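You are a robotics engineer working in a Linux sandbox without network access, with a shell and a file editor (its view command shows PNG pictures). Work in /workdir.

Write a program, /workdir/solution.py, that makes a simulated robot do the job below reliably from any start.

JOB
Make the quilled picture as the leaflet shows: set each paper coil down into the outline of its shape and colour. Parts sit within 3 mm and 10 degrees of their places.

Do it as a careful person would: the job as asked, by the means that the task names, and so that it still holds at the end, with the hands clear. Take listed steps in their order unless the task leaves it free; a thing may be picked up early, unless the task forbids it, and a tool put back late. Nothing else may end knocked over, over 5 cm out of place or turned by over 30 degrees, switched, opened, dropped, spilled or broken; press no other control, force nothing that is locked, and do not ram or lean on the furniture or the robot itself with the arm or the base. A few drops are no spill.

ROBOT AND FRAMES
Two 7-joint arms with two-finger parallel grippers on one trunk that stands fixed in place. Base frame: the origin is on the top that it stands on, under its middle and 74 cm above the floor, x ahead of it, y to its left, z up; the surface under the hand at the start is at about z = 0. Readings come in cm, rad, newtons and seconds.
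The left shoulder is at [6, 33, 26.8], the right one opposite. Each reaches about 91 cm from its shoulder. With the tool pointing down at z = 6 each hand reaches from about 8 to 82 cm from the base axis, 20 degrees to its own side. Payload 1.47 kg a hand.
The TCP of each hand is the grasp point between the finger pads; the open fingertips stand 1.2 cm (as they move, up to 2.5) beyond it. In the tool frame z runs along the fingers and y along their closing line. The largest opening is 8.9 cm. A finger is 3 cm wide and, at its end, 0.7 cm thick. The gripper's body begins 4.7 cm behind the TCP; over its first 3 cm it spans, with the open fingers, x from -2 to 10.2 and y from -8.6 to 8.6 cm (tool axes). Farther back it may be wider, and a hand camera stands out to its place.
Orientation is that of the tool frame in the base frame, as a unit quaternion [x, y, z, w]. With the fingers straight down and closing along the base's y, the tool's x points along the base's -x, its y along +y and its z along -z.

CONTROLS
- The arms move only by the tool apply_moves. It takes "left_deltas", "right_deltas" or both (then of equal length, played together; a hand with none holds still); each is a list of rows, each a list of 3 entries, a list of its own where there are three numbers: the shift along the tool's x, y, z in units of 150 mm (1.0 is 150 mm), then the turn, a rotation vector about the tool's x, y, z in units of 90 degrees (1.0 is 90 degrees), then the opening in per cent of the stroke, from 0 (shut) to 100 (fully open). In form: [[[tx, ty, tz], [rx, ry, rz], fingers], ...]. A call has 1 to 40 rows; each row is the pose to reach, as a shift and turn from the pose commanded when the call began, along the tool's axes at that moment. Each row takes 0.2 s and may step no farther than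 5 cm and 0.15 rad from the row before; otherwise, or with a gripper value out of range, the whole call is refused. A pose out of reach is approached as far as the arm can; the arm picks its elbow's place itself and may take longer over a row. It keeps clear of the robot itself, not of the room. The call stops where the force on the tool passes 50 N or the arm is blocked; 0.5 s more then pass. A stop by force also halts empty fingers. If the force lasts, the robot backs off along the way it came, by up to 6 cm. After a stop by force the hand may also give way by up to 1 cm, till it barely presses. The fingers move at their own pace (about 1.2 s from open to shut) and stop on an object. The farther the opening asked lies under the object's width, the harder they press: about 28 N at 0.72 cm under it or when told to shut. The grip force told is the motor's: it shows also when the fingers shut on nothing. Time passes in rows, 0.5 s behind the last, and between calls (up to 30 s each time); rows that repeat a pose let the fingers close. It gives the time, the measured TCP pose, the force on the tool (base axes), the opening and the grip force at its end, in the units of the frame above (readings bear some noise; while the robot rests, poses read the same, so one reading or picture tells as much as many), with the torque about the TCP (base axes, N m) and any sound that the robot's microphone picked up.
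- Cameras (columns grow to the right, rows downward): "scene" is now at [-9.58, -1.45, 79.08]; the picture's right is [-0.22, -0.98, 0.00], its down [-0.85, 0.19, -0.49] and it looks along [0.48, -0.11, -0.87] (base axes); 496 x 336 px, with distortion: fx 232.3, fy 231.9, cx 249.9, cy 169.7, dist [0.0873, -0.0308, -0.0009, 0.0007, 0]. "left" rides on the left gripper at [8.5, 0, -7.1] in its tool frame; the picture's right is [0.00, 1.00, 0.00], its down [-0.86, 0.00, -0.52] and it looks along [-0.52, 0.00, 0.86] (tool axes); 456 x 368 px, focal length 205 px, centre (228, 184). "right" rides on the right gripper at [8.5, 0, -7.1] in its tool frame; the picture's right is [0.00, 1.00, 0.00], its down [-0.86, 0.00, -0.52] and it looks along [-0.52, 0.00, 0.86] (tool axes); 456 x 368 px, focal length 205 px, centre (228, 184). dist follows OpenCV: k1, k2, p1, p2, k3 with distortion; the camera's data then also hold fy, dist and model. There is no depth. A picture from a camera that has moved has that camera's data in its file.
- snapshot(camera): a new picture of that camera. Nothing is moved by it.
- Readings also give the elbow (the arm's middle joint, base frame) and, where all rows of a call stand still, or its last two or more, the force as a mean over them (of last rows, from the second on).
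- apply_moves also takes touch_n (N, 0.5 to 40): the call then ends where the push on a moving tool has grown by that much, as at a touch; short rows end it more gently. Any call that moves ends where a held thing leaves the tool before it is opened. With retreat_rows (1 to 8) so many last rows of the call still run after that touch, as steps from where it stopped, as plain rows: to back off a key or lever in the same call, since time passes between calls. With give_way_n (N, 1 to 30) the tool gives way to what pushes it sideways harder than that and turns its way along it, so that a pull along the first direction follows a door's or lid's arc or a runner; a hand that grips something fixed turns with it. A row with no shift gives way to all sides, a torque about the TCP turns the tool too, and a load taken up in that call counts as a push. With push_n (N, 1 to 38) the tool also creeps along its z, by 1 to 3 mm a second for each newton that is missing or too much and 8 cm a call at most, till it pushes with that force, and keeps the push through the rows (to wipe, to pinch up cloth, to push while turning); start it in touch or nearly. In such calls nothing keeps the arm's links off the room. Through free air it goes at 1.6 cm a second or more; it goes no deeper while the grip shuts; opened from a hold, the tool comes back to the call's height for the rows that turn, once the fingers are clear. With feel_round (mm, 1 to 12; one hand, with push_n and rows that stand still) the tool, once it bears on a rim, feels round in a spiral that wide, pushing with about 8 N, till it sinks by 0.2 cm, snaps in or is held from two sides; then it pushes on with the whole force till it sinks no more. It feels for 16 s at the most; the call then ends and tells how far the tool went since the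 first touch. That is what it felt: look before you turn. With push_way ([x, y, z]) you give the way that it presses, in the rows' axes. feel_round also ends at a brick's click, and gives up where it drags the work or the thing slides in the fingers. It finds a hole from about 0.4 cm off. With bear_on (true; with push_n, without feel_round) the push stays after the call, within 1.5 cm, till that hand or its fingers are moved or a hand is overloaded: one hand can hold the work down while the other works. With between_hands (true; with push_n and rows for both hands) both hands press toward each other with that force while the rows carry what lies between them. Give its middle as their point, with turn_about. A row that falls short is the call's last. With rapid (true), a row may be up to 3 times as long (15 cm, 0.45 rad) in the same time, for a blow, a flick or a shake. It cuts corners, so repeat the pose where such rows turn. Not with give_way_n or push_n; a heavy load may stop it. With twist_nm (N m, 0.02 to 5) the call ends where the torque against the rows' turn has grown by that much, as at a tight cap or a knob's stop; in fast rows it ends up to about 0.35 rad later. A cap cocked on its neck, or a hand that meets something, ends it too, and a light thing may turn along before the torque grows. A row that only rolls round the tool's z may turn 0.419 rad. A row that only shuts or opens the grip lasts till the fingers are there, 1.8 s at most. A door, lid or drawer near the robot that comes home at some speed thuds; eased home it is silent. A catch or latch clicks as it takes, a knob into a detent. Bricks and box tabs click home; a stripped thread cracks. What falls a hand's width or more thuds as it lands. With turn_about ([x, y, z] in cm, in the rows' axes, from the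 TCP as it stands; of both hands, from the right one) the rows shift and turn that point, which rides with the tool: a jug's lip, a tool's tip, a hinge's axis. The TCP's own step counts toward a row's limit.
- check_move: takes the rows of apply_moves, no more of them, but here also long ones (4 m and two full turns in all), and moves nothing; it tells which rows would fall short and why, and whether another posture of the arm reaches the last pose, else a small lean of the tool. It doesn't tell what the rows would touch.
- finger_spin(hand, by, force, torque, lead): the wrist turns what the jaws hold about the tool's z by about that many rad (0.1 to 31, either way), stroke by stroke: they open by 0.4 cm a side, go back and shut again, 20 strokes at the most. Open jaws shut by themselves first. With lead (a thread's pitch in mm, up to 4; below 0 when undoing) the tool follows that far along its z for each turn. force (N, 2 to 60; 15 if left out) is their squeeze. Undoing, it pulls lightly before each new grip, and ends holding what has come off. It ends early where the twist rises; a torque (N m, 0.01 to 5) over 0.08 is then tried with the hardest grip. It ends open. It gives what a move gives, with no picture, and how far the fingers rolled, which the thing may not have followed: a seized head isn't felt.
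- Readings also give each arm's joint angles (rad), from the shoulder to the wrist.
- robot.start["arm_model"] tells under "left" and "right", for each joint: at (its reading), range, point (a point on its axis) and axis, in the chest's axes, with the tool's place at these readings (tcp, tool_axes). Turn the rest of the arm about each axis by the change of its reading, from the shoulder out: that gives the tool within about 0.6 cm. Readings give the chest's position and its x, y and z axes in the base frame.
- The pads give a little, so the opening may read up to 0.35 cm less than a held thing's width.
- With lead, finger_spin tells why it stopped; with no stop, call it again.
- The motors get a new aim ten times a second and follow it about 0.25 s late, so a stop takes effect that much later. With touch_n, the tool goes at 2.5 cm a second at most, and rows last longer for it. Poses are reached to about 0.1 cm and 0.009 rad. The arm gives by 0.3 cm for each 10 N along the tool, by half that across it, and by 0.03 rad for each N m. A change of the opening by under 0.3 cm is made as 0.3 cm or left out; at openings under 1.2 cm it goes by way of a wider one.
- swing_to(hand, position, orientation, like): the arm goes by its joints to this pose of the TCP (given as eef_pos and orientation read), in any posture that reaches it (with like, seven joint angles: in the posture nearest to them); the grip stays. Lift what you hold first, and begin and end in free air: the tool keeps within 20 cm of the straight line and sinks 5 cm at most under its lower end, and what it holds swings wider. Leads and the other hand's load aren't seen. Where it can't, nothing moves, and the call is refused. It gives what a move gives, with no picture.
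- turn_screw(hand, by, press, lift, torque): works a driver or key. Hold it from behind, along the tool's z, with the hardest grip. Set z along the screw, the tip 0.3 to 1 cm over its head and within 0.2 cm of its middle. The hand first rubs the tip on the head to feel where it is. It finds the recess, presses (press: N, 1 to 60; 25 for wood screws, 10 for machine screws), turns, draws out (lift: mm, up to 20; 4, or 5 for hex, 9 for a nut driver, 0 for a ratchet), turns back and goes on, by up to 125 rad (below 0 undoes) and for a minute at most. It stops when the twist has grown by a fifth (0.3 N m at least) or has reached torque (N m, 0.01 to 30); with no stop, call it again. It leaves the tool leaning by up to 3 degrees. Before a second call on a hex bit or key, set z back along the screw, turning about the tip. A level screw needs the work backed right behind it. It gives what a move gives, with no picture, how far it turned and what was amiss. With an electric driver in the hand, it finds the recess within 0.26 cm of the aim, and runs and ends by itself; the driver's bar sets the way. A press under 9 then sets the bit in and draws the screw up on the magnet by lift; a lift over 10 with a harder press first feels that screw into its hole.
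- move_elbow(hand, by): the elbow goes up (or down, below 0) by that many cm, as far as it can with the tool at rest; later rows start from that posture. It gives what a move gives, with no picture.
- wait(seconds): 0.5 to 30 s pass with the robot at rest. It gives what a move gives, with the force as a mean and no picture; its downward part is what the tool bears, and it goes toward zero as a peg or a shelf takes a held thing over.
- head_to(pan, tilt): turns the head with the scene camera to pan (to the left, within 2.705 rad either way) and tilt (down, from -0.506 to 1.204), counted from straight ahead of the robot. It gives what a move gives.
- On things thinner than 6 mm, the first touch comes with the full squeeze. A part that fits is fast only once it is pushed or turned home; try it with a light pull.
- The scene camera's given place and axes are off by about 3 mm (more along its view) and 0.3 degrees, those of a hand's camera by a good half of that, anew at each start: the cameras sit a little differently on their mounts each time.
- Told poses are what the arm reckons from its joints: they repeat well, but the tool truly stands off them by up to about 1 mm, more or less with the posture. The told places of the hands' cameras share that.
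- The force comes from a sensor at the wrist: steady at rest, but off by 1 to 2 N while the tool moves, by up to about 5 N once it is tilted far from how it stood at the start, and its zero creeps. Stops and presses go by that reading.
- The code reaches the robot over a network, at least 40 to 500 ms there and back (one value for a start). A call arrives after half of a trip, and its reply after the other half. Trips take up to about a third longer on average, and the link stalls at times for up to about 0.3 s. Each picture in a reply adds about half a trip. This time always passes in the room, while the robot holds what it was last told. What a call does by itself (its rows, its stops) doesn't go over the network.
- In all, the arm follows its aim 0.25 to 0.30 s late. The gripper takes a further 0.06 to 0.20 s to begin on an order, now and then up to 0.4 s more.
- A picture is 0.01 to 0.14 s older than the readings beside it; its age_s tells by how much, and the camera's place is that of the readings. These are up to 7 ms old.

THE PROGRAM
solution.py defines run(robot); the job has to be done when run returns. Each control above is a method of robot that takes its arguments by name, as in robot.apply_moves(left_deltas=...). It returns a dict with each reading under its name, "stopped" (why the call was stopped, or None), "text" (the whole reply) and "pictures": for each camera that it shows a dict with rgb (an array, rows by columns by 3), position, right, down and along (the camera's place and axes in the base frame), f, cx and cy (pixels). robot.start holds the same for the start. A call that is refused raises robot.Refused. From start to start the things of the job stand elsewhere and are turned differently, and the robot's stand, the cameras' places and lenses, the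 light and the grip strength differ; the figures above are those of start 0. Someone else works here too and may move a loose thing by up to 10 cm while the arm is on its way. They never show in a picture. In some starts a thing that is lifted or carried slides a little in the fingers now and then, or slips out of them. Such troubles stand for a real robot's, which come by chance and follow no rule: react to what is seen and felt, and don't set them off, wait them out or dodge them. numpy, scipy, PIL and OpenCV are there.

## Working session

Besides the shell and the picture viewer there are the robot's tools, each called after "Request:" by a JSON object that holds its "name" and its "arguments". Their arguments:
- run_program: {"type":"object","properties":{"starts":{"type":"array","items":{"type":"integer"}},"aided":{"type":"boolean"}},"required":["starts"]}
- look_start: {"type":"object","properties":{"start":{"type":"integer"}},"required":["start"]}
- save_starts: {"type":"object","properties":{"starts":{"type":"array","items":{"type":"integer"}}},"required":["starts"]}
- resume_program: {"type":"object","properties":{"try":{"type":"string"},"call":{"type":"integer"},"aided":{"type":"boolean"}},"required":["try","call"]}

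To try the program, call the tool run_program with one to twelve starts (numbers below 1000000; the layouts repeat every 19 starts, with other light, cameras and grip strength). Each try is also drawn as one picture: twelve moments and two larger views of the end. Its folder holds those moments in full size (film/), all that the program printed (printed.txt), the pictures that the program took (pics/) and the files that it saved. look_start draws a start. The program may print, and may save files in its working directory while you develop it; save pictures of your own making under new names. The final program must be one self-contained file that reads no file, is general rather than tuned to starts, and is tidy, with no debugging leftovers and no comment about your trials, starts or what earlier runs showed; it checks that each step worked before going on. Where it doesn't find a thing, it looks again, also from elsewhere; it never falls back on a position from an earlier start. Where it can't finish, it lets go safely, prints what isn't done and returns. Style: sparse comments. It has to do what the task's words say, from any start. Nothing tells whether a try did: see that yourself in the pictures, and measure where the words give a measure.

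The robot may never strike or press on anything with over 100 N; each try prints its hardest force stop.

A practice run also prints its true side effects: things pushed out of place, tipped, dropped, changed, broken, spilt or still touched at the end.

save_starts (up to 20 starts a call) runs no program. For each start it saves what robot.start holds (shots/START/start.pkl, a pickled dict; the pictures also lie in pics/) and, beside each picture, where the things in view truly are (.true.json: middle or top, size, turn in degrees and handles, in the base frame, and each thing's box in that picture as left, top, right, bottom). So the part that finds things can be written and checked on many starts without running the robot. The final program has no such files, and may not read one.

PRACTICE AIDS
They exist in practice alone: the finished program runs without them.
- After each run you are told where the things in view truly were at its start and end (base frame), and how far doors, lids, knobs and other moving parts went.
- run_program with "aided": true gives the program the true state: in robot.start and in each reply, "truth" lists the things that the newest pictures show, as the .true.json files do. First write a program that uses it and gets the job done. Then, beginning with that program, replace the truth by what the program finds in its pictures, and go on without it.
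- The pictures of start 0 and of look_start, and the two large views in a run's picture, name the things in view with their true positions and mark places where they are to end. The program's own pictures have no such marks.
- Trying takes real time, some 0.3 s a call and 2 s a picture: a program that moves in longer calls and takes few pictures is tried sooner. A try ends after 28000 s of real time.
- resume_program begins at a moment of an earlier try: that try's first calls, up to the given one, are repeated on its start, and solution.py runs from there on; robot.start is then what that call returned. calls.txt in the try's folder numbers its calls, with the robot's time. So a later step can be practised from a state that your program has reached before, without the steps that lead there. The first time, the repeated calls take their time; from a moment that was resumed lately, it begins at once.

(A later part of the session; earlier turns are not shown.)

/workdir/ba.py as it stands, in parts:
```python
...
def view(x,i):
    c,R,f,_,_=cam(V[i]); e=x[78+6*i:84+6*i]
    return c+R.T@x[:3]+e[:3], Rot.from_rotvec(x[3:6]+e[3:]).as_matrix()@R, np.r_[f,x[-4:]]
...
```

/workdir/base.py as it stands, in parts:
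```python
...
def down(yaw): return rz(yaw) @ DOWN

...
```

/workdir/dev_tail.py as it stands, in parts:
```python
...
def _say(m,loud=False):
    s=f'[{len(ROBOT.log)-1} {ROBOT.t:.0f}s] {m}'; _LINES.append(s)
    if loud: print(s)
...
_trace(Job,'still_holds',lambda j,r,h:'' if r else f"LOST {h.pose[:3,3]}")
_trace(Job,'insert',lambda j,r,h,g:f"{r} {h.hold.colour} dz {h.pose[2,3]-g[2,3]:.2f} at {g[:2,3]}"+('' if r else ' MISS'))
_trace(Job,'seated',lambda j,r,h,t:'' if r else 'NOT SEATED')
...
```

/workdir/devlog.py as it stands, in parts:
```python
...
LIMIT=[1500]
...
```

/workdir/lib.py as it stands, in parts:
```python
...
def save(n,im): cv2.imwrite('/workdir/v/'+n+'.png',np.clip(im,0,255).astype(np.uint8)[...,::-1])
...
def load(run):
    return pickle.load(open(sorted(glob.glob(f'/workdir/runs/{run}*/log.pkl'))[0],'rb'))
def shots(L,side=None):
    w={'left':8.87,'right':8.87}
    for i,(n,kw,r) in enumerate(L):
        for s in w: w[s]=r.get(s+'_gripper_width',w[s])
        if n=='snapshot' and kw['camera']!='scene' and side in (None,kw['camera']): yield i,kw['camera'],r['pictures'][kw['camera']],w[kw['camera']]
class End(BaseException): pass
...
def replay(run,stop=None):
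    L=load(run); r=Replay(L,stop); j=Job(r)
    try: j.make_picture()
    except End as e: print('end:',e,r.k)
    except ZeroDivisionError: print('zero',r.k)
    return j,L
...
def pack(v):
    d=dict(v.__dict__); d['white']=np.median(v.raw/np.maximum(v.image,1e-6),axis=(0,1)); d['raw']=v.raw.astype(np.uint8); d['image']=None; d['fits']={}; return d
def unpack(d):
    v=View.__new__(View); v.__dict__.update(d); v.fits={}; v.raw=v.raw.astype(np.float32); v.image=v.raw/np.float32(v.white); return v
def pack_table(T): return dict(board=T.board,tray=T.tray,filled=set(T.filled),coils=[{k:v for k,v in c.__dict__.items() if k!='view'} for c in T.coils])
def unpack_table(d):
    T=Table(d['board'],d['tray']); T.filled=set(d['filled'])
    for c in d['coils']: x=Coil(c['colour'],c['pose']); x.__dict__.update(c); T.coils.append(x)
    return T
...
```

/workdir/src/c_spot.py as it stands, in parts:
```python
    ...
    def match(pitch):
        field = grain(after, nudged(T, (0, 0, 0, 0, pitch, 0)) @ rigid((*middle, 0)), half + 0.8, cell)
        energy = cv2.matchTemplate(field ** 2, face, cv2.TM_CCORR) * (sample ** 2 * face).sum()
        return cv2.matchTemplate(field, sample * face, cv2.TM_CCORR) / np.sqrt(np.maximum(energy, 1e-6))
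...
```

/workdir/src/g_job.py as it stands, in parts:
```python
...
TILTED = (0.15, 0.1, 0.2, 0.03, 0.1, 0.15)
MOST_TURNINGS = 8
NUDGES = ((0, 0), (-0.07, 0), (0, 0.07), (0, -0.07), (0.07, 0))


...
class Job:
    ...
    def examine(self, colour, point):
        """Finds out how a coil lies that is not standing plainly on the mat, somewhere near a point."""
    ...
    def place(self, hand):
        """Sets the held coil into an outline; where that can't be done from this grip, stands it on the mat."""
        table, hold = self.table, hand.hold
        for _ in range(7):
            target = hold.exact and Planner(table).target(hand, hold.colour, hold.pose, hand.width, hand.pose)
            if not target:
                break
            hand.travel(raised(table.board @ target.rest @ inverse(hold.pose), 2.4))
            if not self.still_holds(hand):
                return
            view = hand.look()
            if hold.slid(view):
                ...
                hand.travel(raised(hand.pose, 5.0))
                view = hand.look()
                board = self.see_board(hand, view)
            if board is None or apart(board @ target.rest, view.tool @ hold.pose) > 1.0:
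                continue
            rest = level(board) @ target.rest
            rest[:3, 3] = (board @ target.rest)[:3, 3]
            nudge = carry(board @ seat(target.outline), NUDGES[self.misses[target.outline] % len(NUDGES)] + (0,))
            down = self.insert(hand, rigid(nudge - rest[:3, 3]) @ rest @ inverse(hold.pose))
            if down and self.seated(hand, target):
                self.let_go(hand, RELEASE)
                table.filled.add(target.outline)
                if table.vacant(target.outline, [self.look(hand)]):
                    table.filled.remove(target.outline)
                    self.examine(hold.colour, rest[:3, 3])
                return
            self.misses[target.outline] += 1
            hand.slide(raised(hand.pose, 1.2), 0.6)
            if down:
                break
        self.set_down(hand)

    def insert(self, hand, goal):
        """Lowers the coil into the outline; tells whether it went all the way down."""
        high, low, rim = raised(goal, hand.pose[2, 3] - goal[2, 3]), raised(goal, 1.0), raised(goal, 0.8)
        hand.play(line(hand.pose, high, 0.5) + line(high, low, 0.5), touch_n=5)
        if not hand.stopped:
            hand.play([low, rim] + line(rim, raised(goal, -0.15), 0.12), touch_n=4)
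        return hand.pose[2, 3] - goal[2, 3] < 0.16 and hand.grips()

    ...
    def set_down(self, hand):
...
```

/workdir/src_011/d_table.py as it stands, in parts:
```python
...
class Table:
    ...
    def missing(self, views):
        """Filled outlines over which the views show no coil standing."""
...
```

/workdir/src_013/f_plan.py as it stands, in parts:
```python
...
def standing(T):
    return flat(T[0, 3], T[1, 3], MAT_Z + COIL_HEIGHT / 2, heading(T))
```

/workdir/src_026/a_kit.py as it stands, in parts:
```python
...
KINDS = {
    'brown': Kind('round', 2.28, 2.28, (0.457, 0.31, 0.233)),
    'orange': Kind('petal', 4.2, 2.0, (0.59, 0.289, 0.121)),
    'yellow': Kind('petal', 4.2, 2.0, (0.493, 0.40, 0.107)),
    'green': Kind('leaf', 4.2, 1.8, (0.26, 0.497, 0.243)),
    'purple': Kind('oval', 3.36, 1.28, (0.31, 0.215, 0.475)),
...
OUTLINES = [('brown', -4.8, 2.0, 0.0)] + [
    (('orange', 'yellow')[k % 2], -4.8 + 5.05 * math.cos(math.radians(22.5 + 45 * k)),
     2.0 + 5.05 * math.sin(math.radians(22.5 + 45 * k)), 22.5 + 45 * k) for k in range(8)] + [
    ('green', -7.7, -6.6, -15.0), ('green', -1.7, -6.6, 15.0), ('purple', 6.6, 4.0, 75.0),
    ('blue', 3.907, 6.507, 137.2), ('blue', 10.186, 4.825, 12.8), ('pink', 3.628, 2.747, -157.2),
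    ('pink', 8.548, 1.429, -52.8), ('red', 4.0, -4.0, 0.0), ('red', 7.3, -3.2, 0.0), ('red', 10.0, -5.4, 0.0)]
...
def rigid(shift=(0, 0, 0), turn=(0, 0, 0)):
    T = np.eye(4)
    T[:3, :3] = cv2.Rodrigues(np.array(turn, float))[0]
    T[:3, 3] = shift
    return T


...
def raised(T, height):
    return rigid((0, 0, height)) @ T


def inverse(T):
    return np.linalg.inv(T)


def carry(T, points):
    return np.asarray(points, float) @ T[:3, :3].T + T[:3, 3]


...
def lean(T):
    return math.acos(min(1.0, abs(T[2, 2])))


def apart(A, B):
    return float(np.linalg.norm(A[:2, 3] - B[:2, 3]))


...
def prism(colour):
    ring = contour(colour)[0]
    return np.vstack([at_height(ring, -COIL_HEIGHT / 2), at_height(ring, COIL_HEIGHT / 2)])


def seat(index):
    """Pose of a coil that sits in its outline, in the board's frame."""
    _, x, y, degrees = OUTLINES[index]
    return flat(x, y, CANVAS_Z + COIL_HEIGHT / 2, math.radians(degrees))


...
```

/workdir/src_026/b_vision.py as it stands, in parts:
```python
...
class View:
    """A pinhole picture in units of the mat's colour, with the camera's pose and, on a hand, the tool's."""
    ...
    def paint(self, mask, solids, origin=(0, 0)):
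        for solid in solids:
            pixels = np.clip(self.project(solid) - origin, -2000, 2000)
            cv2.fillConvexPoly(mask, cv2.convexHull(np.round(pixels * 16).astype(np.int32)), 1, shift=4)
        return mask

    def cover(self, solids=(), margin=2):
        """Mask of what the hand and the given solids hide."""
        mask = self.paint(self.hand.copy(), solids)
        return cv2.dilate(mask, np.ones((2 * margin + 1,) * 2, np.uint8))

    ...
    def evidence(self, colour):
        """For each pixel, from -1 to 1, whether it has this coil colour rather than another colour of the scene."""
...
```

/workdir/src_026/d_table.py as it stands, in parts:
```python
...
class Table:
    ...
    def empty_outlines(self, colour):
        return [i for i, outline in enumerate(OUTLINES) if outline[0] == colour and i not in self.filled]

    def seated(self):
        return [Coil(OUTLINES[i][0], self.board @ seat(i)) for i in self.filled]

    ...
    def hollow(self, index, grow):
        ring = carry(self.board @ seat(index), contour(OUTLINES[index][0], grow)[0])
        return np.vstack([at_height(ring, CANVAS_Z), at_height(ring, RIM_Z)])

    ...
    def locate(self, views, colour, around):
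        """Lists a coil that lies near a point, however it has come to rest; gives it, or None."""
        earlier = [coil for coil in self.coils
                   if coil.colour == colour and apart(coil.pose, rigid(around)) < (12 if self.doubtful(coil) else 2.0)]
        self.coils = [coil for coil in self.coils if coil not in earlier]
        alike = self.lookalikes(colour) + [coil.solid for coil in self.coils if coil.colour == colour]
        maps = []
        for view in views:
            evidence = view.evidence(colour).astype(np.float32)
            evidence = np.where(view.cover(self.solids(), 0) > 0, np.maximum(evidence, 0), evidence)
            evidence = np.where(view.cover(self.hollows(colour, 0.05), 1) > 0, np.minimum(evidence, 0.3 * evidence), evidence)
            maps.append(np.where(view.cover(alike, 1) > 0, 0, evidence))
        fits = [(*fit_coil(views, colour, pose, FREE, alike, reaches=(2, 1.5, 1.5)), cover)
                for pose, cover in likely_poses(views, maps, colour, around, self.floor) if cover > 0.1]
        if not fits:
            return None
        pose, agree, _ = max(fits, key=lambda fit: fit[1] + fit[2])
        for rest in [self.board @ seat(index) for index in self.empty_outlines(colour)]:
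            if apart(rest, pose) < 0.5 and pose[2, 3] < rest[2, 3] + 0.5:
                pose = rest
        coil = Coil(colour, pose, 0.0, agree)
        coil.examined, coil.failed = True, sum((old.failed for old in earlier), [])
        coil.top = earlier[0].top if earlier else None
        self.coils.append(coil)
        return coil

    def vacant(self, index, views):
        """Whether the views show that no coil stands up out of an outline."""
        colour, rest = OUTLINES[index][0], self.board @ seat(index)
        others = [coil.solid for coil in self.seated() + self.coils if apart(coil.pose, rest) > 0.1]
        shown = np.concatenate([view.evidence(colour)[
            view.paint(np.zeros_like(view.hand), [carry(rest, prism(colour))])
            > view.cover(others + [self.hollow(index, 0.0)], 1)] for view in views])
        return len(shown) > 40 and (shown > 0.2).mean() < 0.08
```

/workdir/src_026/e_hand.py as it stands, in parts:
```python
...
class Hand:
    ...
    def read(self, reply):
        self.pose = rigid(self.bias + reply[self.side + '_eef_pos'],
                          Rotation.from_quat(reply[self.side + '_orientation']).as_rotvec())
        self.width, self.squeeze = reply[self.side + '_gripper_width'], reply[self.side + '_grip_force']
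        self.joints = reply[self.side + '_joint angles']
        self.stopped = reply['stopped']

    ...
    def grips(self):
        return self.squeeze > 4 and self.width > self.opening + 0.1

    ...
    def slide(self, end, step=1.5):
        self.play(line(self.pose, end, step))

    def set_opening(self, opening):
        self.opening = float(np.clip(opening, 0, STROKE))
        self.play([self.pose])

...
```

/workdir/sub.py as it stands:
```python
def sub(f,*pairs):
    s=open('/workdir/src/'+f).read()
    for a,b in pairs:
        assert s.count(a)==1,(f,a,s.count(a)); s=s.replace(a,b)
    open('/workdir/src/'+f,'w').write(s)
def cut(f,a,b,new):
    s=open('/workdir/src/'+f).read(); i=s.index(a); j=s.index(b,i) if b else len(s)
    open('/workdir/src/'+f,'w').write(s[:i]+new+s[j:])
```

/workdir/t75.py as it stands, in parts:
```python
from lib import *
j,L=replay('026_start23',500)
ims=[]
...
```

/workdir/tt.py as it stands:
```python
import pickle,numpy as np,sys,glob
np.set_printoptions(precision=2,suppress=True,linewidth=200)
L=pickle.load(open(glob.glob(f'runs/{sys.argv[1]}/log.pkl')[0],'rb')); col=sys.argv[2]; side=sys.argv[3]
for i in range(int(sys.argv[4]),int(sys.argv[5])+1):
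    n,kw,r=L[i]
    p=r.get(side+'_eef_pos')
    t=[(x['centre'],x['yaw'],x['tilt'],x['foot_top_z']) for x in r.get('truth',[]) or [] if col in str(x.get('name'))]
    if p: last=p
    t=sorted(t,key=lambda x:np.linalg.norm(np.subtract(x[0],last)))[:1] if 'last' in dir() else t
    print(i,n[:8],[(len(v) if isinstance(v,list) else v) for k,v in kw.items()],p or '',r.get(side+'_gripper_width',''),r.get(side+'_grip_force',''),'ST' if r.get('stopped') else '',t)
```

View /workdir/v/a.png

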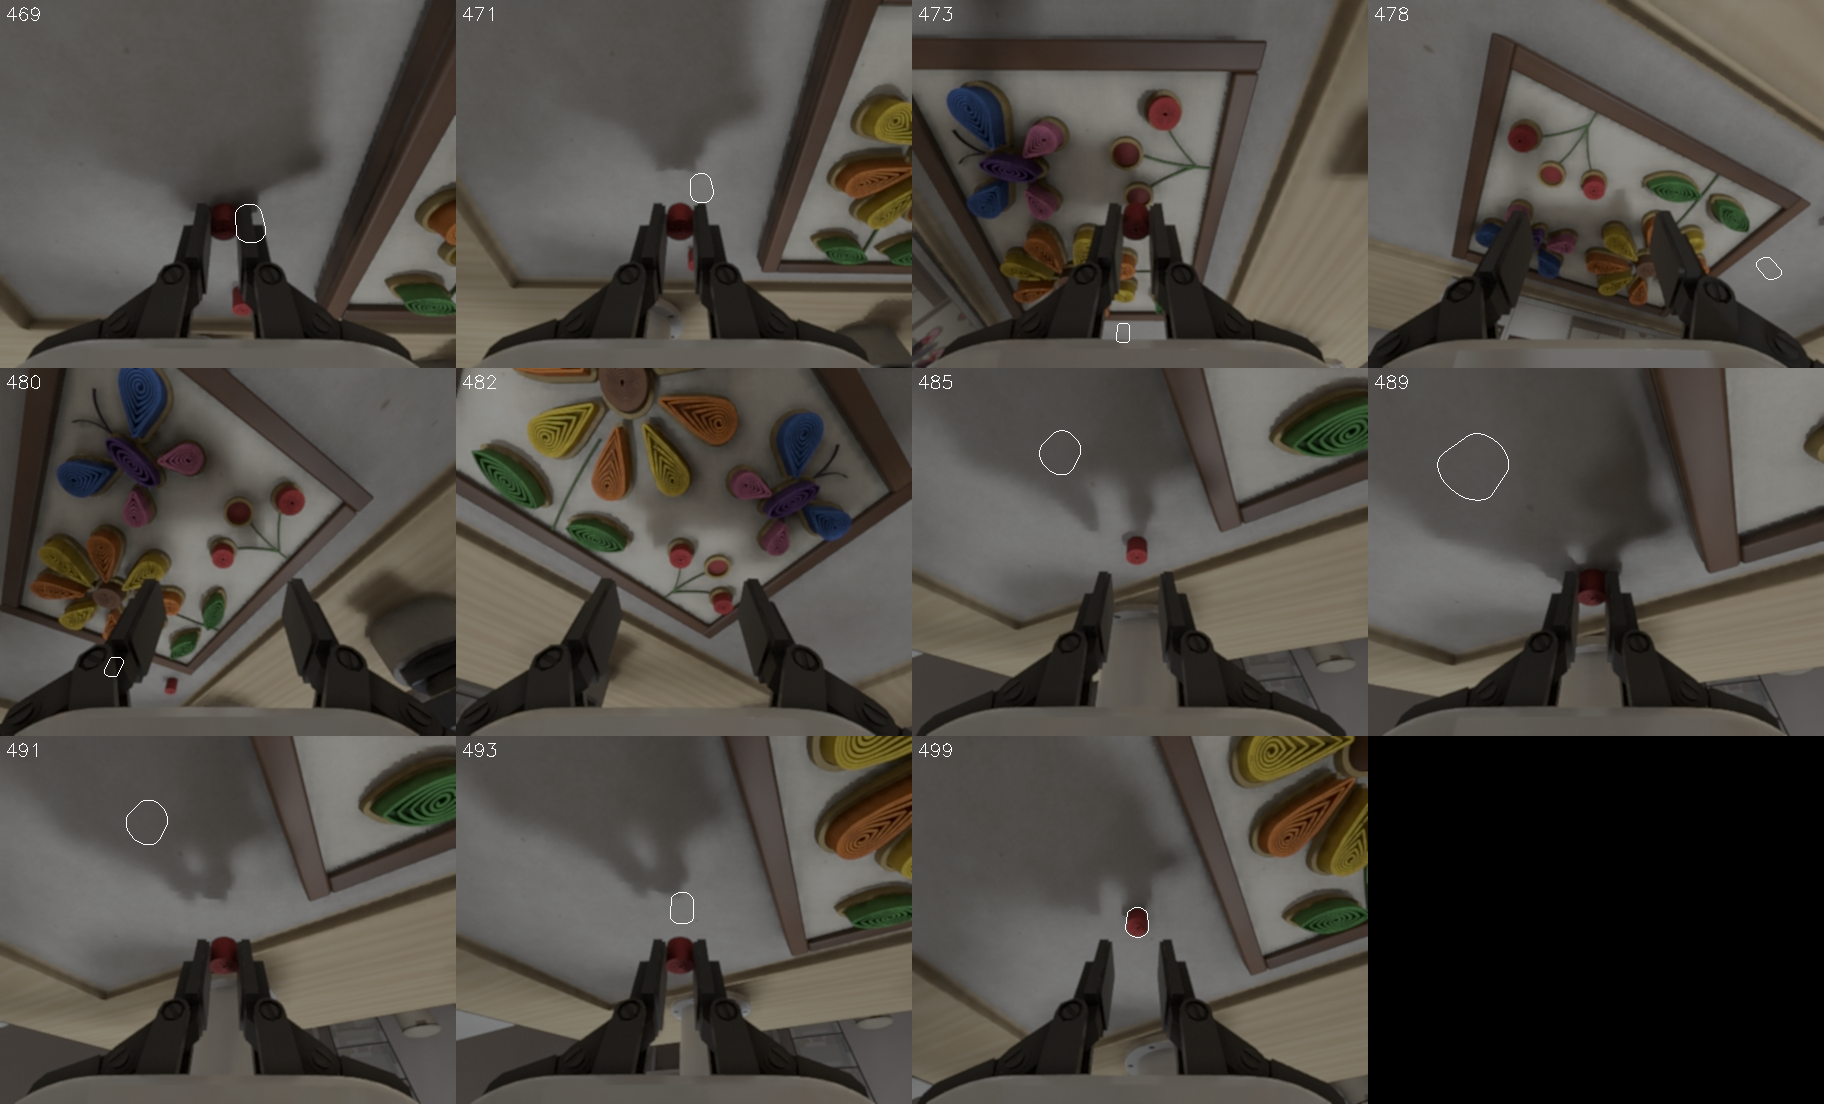

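```bash
cd /workdir; sed -n 1,100p src/c_spot.py; cat > t76.py <<'E'
from lib import *
import lib
G=lib.__dict__
loc=Table.locate
def l2(self,views,colour,around):
    if colour=='red':
        pickle.dump((pack_table(self),[pack(v) for v in views],colour,around),open('inout.pkl','wb')); raise End('x')
    return loc(self,views,colour,around)
Table.locate=l2
j,L=replay('026_start23',500)
E
python3 t76.py; cat > t77.py <<'E'
from lib import *
import lib
G=lib.__dict__
d,vs,colour,around=pickle.load(open('inout.pkl','rb')); T=unpack_table(d); views=[unpack(v) for v in vs]
lp=G['likely_poses']; hc=G['hull_centre']
def h2(v,m,a):
    c=hc(v,m,a); print('centre',c); save('a',np.hstack([np.dstack([(x+1)*127]*3) for x in m])); return c
def l2(*a):
    for p,c in lp(*a): print(p[:3,3],round(lean(p),2),round(c,2)); yield p,c
G['hull_centre']=h2; G['likely_poses']=l2
print(T.locate(views,colour,around))
E
python3 t77.py
```

```text
def resting_poses(colour, lying):
    """The ways in which a coil can rest on a level surface at z = 0."""
    form, length, width, _ = KINDS[colour]
    pointed = form in ('petal', 'wing')
    if lying:
        slope = math.asin(width / (2 * length - width)) if pointed else 0.0
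        rest = rigid((0, 0, width / 2), (0, -slope, 0)) @ rigid(turn=(np.pi / 2, 0, 0))
    else:
        rest = rigid((0, 0, COIL_HEIGHT / 2))
    span = 360 if pointed else 1 if form == 'round' and not lying else 180
    return [flat(0, 0, 0, math.radians(degrees)) @ rest for degrees in range(0, span, 15)]


def match_shape(view, colour, evidence, foot, poses):
    """Slides the coil's image in each pose over the evidence round a foot point; gives the pose that covers most."""
    centre = view.project(foot + (0, 0, COIL_HEIGHT / 2))
    scale = view.f / max(3.0, (foot - view.camera[:3, 3]) @ view.camera[:3, 2])
    half = int(scale * (0.5 * KINDS[colour].length + 1.3)) + 2
    slack = int(scale * 1.6) + 2
    corner = np.round(centre).astype(int) - half
    size = 2 * (half + slack) + 1
    patch = cv2.warpAffine(evidence, np.float32([[1, 0, slack - corner[0]], [0, 1, slack - corner[1]]]), (size, size))
    best = (None, -np.inf)
    for pose in poses:
        T = rigid(foot - np.r_[carry(pose, prism(colour).mean(0))[:2], 0]) @ pose
        template = view.paint(np.zeros((2 * half + 1,) * 2, np.float32), [carry(T, prism(colour))], corner)
        _, score, _, place = cv2.minMaxLoc(cv2.matchTemplate(patch, template, cv2.TM_CCORR))
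        if score > best[1]:
            T[:3, 3] = view.ground(view.project(T[:3, 3]) + np.array(place) - slack, T[2, 3])[0]
            best = (T, score)
    return best[0]


def coverage(view, colour, T, evidence, hidden):
    """Share of a coil's image that is in sight, and how much more its colour shows inside that image than round it."""
    inside = view.paint(np.zeros(hidden.shape, np.uint8), [carry(T, prism(colour))])
    area = cv2.contourArea(cv2.convexHull(view.project(carry(T, prism(colour))).astype(np.float32)))
    kernel = np.ones((3, 3), np.uint8)
    ring = (cv2.dilate(inside, kernel, iterations=4) > cv2.dilate(inside, kernel)) & (hidden == 0)
    core = (cv2.erode(inside, kernel) > 0) & (hidden == 0)
    if core.sum() < 4 or ring.sum() < 4:
        return 0.0, 0.0
    seen = min(1.0, (inside > hidden).sum() / area)
    return seen, float((evidence[core] > -0.3).mean() - (evidence[ring] > 0.4).mean())


def spot_coils(view, colour, hidden, floor):
    """Poses and scores of this colour's coils; floor gives the surface's height at a place, or None if none can lie there."""
    evidence = np.where(hidden > 0, 0, view.evidence(colour)).astype(np.float32)
    blobs = cv2.morphologyEx((evidence > 0.35).astype(np.uint8), cv2.MORPH_OPEN, np.ones((2, 2), np.uint8))
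    count, _, stats, centres = cv2.connectedComponentsWithStats(blobs)
    found, taken = [], np.zeros_like(hidden)
    for k in sorted(range(1, count), key=lambda k: -stats[k, cv2.CC_STAT_AREA])[:12]:
        foot = view.ground(centres[k], MAT_Z + COIL_HEIGHT / 2)[0]
        distance = np.linalg.norm(foot - view.camera[:3, 3])
        area = stats[k, cv2.CC_STAT_AREA] * (distance / view.f) ** 2
        if floor(foot) is None or taken[tuple(np.round(centres[k][::-1]).astype(int))] or not 0.7 < area < 40:
            continue
        z = floor(foot)
        foot = view.ground(centres[k], z + COIL_HEIGHT / 2)[0] - (0, 0, COIL_HEIGHT / 2)
        best = (None, 0.0)
        for lying in (False, True) if distance < 25 else (False,):
            T = match_shape(view, colour, evidence, foot, resting_poses(colour, lying))
            agree = 0.7
            if distance < 45:
                T, agree = fit_coil([view], colour, T, LEVEL, reaches=(3, 1.5, 1.5))
            seen, contrast = coverage(view, colour, T, evidence, hidden)
            score = min(seen / 0.6, 1.0) * contrast * (0.5 + 0.5 * agree) - 0.05 * lying
            if score > best[1]:
                best = (T, score)
            if score > 0.9:
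                break
        if best[1] > 0.45:
            found.append(best)
            view.paint(taken, [carry(best[0], prism(colour))])
    return found


def overlap(views, maps, solid):
    """The evidence summed over a solid's image in all the views."""
    total = 0.0
    for view, evidence in zip(views, maps):
        pixels = view.project(solid)
        (u0, v0), (u1, v1) = np.clip([pixels.min(0), pixels.max(0) + 2], 0, evidence.shape[::-1]).astype(int)
        if u1 > u0 and v1 > v0:
            patch = evidence[v0:v1, u0:u1]
            total += float((view.paint(np.zeros_like(patch), [solid], (u0, v0)) * patch).sum())
    return total


def hull_centre(views, maps, around):
    """The middle of the space that shows the colour in most of the views, near a point; or None."""
    def votes(places, size):
        return sum(view.sample(view.project(places), cv2.blur(evidence, (size, size))) for view, evidence in zip(views, maps))
    steps = np.arange(-12, 12.1, 0.3)
    places = np.stack(np.meshgrid(around[0] + steps, around[1] + steps, np.arange(0.8, 5.5, 0.4)), -1)
    rough = votes(places, 13)
    if rough.max() < 0.1 * len(views):
        return None
    centre = places[np.unravel_index(rough.argmax(), rough.shape)]
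end: x 482
centre [25.855  1.826  4.297]
[25.872  1.685  3.21 ] 0.6 -0.03
[25.842  1.727  3.194] 1.17 0.0
[25.845  1.727  3.174] 1.19 -0.0
[25.838  1.726  3.186] 1.21 -0.0
[25.868  1.793  3.226] 1.14 -0.0
[25.895  1.731  3.225] 1.17 -0.0
[25.889  1.729  3.17 ] 1.22 -0.0
None
```

View /workdir/v/a.png

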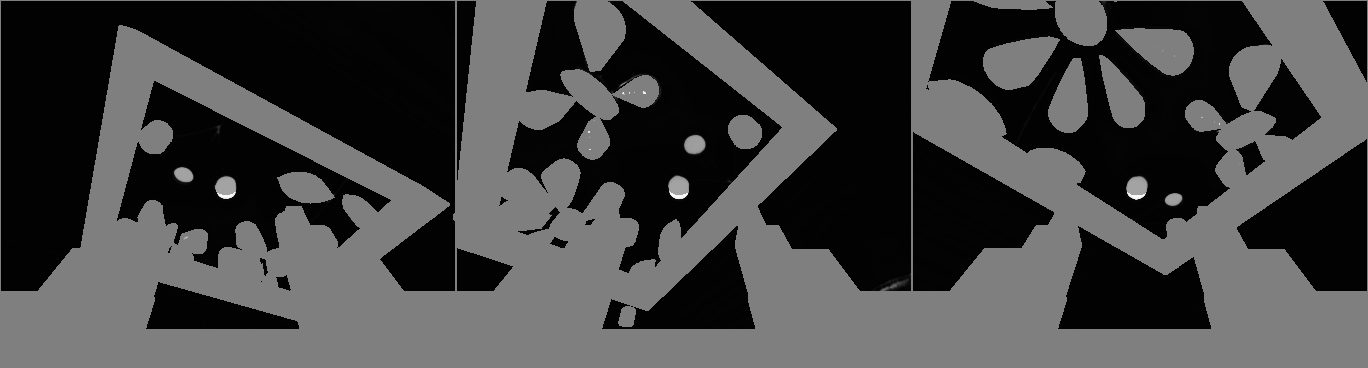

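```bash
cd /workdir; cat > t78.py <<'E'
from lib import *
import re
rows=[]
for d in sorted(glob.glob('runs/026_*')):
    L=pickle.load(open(d+'/log.pkl','rb'))
    for l in open(d+'/trace.txt'):
        m=re.match(r'\[(\d+) \d+s\] insert (\w+) (\w+) dz ([-\d.]+) at \[\s*([-\d.]+)\s+([-\d.]+)\s*\]',l)
        if not m or float(m[4])>0.8: continue
        k=int(m[1]); side=[s for s in ('left','right') if s+'_deltas' in L[k][1]][0]
        g=np.array([float(m[5]),float(m[6])]); P=[np.array(L[i][2][side+'_eef_pos']) for i in (k-3,k-1,k)]
        rows.append((d[5:],k,side,m[3],m[2]=='True',P[0][:2]-g,P[1][:2]-g,P[2][:2]-g,L[k][2][side+'_ft_force']))
for r in rows:
    if not r[4] or (r[0]=='026_start28' and r[1] in (256,423)): print(r[0],r[1],r[2],r[3],r[4],r[5].round(2),r[6].round(2),r[7].round(2),r[8])
for s in ('left','right'):
  for ok in (True,False):
    a=np.array([np.r_[r[5],r[6],r[7]] for r in rows if r[4]==ok and r[2]==s]); print(s,ok,len(a),a.mean(0).round(3),a.std(0).round(3))
E
python3 t78.py; python3 tt.py 026_start28 blue right 238 258 | cut -c1-130
```

```text
026_start25 184 left yellow False [0.08 0.12] [0.1  0.02] [0.03 0.09] [-0.3, 0.8, 0.5]
026_start27 210 left yellow False [ 0.08 -0.07] [0.02 0.  ] [ 0.02 -0.09] [-0.5, 0.0, 0.5]
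026_start27 293 right purple False [0.17 0.26] [0.07 0.09] [0.03 0.1 ] [-0.2, -0.1, 0.6]
026_start27 374 right blue False [0.29 0.23] [0.   0.11] [0.09 0.09] [0.1, 0.0, 0.4]
026_start28 241 right blue False [-0.03 -0.05] [ 0.01 -0.2 ] [ 0.08 -0.09] [-0.6, 0.0, -0.1]
026_start28 246 right blue False [ 0.08 -0.01] [-0.06 -0.22] [ 0.12 -0.06] [-0.4, -0.1, 0.1]
026_start28 251 right blue False [ 0.08 -0.15] [-0.02 -0.11] [ 0.08 -0.13] [-0.5, -0.3, 0.0]
026_start28 256 right blue True [-0.07  0.01] [ 0.03 -0.12] [-0.02 -0.12] [-0.2, 0.5, 0.4]
026_start28 398 right red False [ 0.   -0.24] [ 0.01 -0.15] [ 0.  -0.1] [-0.5, 0.2, 0.5]
026_start28 403 right red False [-0.03 -0.17] [ 0.04 -0.14] [ 0.   -0.15] [-0.2, 0.1, 0.4]
026_start28 408 right red False [ 0.   -0.14] [ 0.02 -0.15] [-0.08 -0.11] [-0.1, 0.0, 0.2]
026_start28 413 right red False [ 0.11 -0.09] [ 0.1  -0.22] [ 0.01 -0.09] [-0.1, -0.1, 0.3]
026_start28 418 right red False [ 0.07 -0.09] [-0.06 -0.15] [ 0.05 -0.08] [-0.7, 0.0, 0.5]
026_start28 423 right red True [-0.04 -0.04] [ 0.08 -0.11] [-0.03 -0.11] [-0.3, 0.5, 0.5]
026_start29 136 left yellow False [-0.05 -0.08] [0.05 0.05] [ 0.01 -0.08] [0.2, 0.2, 0.2]
026_start30 391 right red False [-0.14  0.28] [-0.05  0.01] [-0.04  0.09] [-0.4, -0.4, 0.4]
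026_start30 396 right red False [-0.05  0.02] [-0.05  0.13] [-0.08  0.03] [-0.1, -0.4, 0.2]
026_start30 401 right red False [-0.14  0.09] [-0.12  0.06] [-0.11  0.1 ] [-0.4, -0.5, 0.6]
026_start33 207 left green False [-0.16  0.11] [0.02 0.04] [0.02 0.  ] [-0.4, 0.3, 0.3]
026_start34 336 right blue False [-0.12  0.02] [-0.07 -0.11] [-0.15  0.  ] [0.3, -0.6, 0.2]
left True 114 [-0.005 -0.067  0.014  0.     0.008 -0.023] [0.112 0.11  0.05  0.053 0.048 0.043]
left False 4 [-0.013  0.02   0.047  0.028  0.02  -0.02 ] [0.1   0.095 0.033 0.019 0.007 0.072]
right True 121 [-0.003  0.094  0.004  0.02   0.006  0.055] [0.151 0.151 0.085 0.095 0.089 0.098]
right False 14 [ 0.021 -0.003 -0.013 -0.075  0.    -0.029] [0.118 0.159 0.058 0.123 0.079 0.09 ]
238 apply_mo [8, False] [41.18, 2.29, 7.73] 2.08 17.7  [([40.7, 1.8, 5.3], 48.0, 0, [4.5, 6.1])]
239 snapshot ['right']     [([40.7, 1.8, 5.3], 48.0, 1, [4.5, 6.1])]
240 apply_mo [4, 5] [41.22, 2.14, 6.27] 2.08 17.8  [([40.7, 1.7, 3.8], 48.0, 0, [3.0, 4.6])]
241 apply_mo [10, 4] [41.29, 2.25, 5.67] 2.08 16.9 ST [([40.8, 1.8, 3.2], 48.0, 0, [2.4, 4.0])]
242 apply_mo [3] [41.31, 2.2, 6.89] 2.08 17.4  [([40.8, 1.7, 4.4], 48.0, 0, [3.6, 5.3])]
243 apply_mo [5, False] [41.24, 2.28, 7.79] 2.08 17.6  [([40.7, 1.8, 5.3], 48.0, 1, [4.5, 6.1])]
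244 snapshot ['right']     [([40.7, 1.8, 5.3], 48.0, 1, [4.5, 6.1])]
245 apply_mo [4, 5] [41.1, 2.07, 6.31] 2.08 18.5  [([40.6, 1.6, 3.9], 48.0, 0, [3.0, 4.7])]
246 apply_mo [10, 4] [41.28, 2.23, 5.67] 2.08 17.8 ST [([40.8, 1.8, 3.2], 48.0, 0, [2.4, 4.0])]
247 apply_mo [2] [41.24, 2.22, 6.9] 2.08 18.3  [([40.7, 1.8, 4.4], 48.0, 1, [3.6, 5.3])]
248 apply_mo [5, False] [41.26, 2.25, 7.73] 2.08 16.8  [([40.7, 1.8, 5.3], 48.0, 0, [4.5, 6.1])]
249 snapshot ['right']     [([40.7, 1.8, 5.3], 48.0, 0, [4.5, 6.1])]
250 apply_mo [4, 5] [41.16, 2.29, 6.37] 2.08 17.4  [([40.6, 1.8, 3.9], 48.0, 1, [3.1, 4.7])]
251 apply_mo [10, 4] [41.26, 2.27, 5.66] 2.08 17.5 ST [([40.7, 1.8, 3.2], 48.0, 1, [2.4, 4.0])]
252 apply_mo [3] [41.24, 2.25, 6.91] 2.08 17.4  [([40.7, 1.8, 4.5], 48.0, 1, [3.6, 5.3])]
253 apply_mo [5, False] [41.21, 2.3, 7.76] 2.08 17.3  [([40.7, 1.8, 5.3], 48.0, 0, [4.5, 6.1])]
254 snapshot ['right']     [([40.7, 1.8, 5.3], 48.0, 0, [4.5, 6.1])]
255 apply_mo [4, 5] [41.31, 2.17, 6.33] 2.08 17.7  [([40.8, 1.7, 3.9], 48.0, 0, [3.1, 4.7])]
256 apply_mo [10, 4] [41.26, 2.17, 5.35] 2.08 17.7 ST [([40.8, 1.7, 2.9], 48.0, 1, [2.1, 3.7])]
257 snapshot ['right']     [([40.8, 1.7, 2.9], 48.0, 1, [2.1, 3.7])]
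258 apply_mo [1] [41.26, 2.17, 5.34] 2.56 0.1  [([40.8, 1.7, 2.9], 48.0, 0, [2.1, 3.7])]
```

```bash
cd /workdir; python3 - <<'E'
from sub import *
cut('d_table.py','    def vacant(',None,'''    def standing(self, index, views):
        """How much of what would stand up out of an outline shows its coil's colour, from 0 to 1; a half if it is hidden."""
        colour, rest = OUTLINES[index][0], self.board @ seat(index)
        others = [coil.solid for coil in self.seated() + self.coils if apart(coil.pose, rest) > 0.1]
        shown = np.concatenate([view.evidence(colour)[
            view.paint(np.zeros_like(view.hand), [carry(rest, prism(colour))])
            > view.cover(others + [self.hollow(index, 0.0)], 1)] for view in views])
        return (shown > 0.2).mean() if len(shown) > 40 else 0.5

    def vacant(self, index, views):
        return self.standing(index, views) < 0.08
''')
sub('d_table.py',('''        if not fits:
            return None
        pose, agree, _ = max(fits, key=lambda fit: fit[1] + fit[2])
        for rest in [self.board @ seat(index) for index in self.empty_outlines(colour)]:
            if''','''        rests = {index: self.board @ seat(index) for index in self.empty_outlines(colour)}
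        fits = fits or [(rest, 0.5, 0.5) for index, rest in rests.items() if self.standing(index, views) > 0.6
                        and all(apart(coil.pose, rest) > 1.0 for coil in self.coils)]
        if not fits:
            return None
        pose, agree, _ = max(fits, key=lambda fit: fit[1] + fit[2])
        for rest in rests.values():
            if'''),
('''    def seated(self):
''','''    def missing(self):
        """Colours of which fewer loose coils are known than there are empty outlines."""
        return [colour for colour in KINDS if len(self.empty_outlines(colour)) > sum(c.colour == colour for c in self.coils)]

    def seated(self):
'''))
sub('g_job.py',('''            down = self.insert(hand, rigid(nudge - rest[:3, 3]) @ rest @ inverse(hold.pose))
            if down and self.seated(hand, target):
''','''            left = self.insert(hand, rigid(nudge - rest[:3, 3]) @ rest @ inverse(hold.pose))
            if left < SEATED and hand.grips() and self.seated(hand, target):
'''),
('''            if down:
                break
        self.set_down(hand)
''','''            if not SEATED <= left <= BLOCKED:
                break
        self.set_down(hand)
        for colour in table.missing() if left > BLOCKED else ():
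            self.examine(colour, rest[:3, 3])
'''),
('''        table, hold = self.table, hand.hold
        for _ in range(7):''','''        table, hold, left = self.table, hand.hold, 0.0
        for _ in range(7):'''),
('tells whether it went all the way down."""','gives the height that is left when it touches."""'),
("return hand.pose[2, 3] - goal[2, 3] < 0.16 and hand.grips()","return hand.pose[2, 3] - goal[2, 3]"),
("MOST_TURNINGS = 8\n","MOST_TURNINGS = 8\nSEATED, BLOCKED = 0.16, 0.8  # heights left at a touch; between them the coil has met the rim\n"))
s=open('dev_tail.py').read()
s=s.replace("""+('' if r else ' MISS'))""","""+('' if r<SEATED else ' MISS'))""").replace("""lambda j,r,h,g:f"{r} {h.hold""","""lambda j,r,h,g:f"{r<SEATED} {h.hold""")
open('dev_tail.py','w').write(s)
E
grep -n "'insert'" dev_tail.py; python3 t77.py; cat exp4.py; sed -n 1,3p t76.py
```

```text
28:_trace(Job,'insert',lambda j,r,h,g:f"{r<SEATED} {h.hold.colour} dz {h.pose[2,3]-g[2,3]:.2f} at {g[:2,3]}"+('' if r<SEATED else ' MISS'))
centre [25.855  1.826  4.297]
[25.872  1.685  3.21 ] 0.6 -0.03
[25.842  1.727  3.194] 1.17 0.0
[25.845  1.727  3.174] 1.19 -0.0
[25.838  1.726  3.186] 1.21 -0.0
[25.868  1.793  3.226] 1.14 -0.0
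[25.895  1.731  3.225] 1.17 -0.0
[25.889  1.729  3.17 ] 1.22 -0.0
None
_travel=Hand.travel; _DROPS={'rng':None,'n':0}
def _dropping(self,end):
    if _DROPS['rng'] is None: _DROPS['rng']=np.random.default_rng(int(abs(self.robot.start['left_eef_pos'][0]*1000+self.robot.start['right_eef_pos'][1]*77)))
    rng=_DROPS['rng']
    if self.hold and apart(self.pose,end)>5 and _DROPS['n']<8 and rng.random()<0.33:
        _DROPS['n']+=1; poses=self.route(self.pose,end,False)
        if self.strain(self.joints,poses)<0 and len(poses)<40:
            k=min(len(poses)-1,int(len(poses)*rng.uniform(0.25,1.15))); rows=self.rows(poses+[poses[-1]]*3)[:40]
            for r in rows[k:]: r[2]=100*(self.width+0.9)/STROKE
            self.read(self.robot.apply_moves(**{self.side+'_deltas':rows})); self.set_opening(self.opening)
            _say(f'DROP {self.hold.colour} at {poses[k][:3,3]}')
    return _travel(self,end)
Hand.travel=_dropping
from lib import *
import lib
G=lib.__dict__
```

```bash
cd /workdir; cat > t77.py <<'E'
from lib import *
d,vs,colour,around=pickle.load(open('inout.pkl','rb')); T=unpack_table(d); views=[unpack(v) for v in vs]
print([(i,OUTLINES[i][0],i in T.filled,round(T.standing(i,views),2)) for i in range(19)])
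ims=[]
for v in views:
    rest=T.board@seat(16)
    m=v.paint(np.zeros_like(v.hand),[carry(rest,prism('red'))]); h=v.cover([T.hollow(16,0.0)],1); print((m>h).sum(),(v.evidence('red')[m>h]>0.2).mean())
E
python3 t77.py
```

```text
[(0, 'brown', True, np.float64(0.74)), (1, 'orange', True, np.float64(0.89)), (2, 'yellow', True, np.float64(0.9)), (3, 'orange', True, np.float64(0.83)), (4, 'yellow', True, np.float64(0.8)), (5, 'orange', True, 0.5), (6, 'yellow', True, np.float64(0.71)), (7, 'orange', True, np.float64(0.77)), (8, 'yellow', True, np.float64(0.75)), (9, 'green', True, np.float64(0.75)), (10, 'green', True, np.float64(0.75)), (11, 'purple', True, np.float64(0.85)), (12, 'blue', True, np.float64(0.71)), (13, 'blue', True, np.float64(0.8)), (14, 'pink', True, np.float64(0.89)), (15, 'pink', True, np.float64(0.85)), (16, 'red', False, np.float64(0.57)), (17, 'red', False, np.float64(0.0)), (18, 'red', True, np.float64(0.65))]
132 0.5833333333333334
135 0.6
133 0.5338345864661654
```

```bash
cd /workdir; cat > t79.py <<'E'
from lib import *
import re
worst={}
for d in sorted(glob.glob('runs/02[56]_*')):
    L=pickle.load(open(d+'/log.pkl','rb')); cal=pickle.load(open(d+'/cal.pkl','rb')); T=Table(*cal['table'])
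    S=[(i,s,p,w) for i,s,p,w in shots(L) if i<32]
    for side in ('left','right'):
        vs=[View(p,*cal[side],w) for i,s,p,w in S if s==side][:3]
        for i in range(19): worst.setdefault(OUTLINES[i][0],[]).append(T.standing(i,vs))
for c,v in worst.items():
    v=np.array(v); print(c,(v==0.5).sum(),np.sort(v[v!=0.5])[-4:])
E
python3 t79.py
```

```text
brown 0 [0.007 0.007 0.015 0.015]
orange 0 [0.142 0.158 0.17  0.224]
yellow 0 [0.182 0.188 0.213 0.217]
green 0 [0.017 0.017 0.017 0.023]
purple 0 [0.003 0.007 0.009 0.016]
blue 0 [0.003 0.006 0.054 0.059]
pink 0 [0.003 0.006 0.008 0.008]
red 0 [0. 0. 0. 0.]
```

```bash
cd /workdir; python3 - <<'E'
from sub import *
sub('d_table.py',("self.standing(index, views) > 0.6","self.standing(index, views) > 0.4"),
("from 0 to 1; a half if it is hidden.","from 0 to 1; undecided if it is hidden."),("> 40 else 0.5","> 40 else 0.25"))
E
cat > exp9.py <<'E'
LIMIT[0]=2200
_ins=Job.insert; _DROPS={'rng':None,'n':0,'done':Counter()}
def _dropping(self,hand,goal):
    if _DROPS['rng'] is None: _DROPS['rng']=np.random.default_rng(int(abs(self.robot.start['left_eef_pos'][0]*1000+self.robot.start['right_eef_pos'][1]*77)))
    rng=_DROPS['rng']; c=hand.hold.colour
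    if _DROPS['done'][c]<1 and rng.random()<(0.9 if c in('brown','purple') else 0.55):
        _DROPS['done'][c]+=1; h=rng.uniform(0.75,1.8); p=rigid((*rng.normal(0,0.06,2),0))@raised(goal,h)
        hand.slide(p,0.5); o=hand.opening; hand.set_opening(hand.width+0.6); hand.slide(raised(hand.pose,max(0,2.0-h)),0.6); hand.set_opening(o)
        _say(f'DROP {c} from {h:.1f}'); return 0.96
    return _ins(self,hand,goal)
Job.insert=_dropping
E
python3 build.py devlog.py dev_tail.py exp9.py; rm -rf src_027; cp -r src src_027; python3 -c "import solution"
```

```text
1981 lines
```

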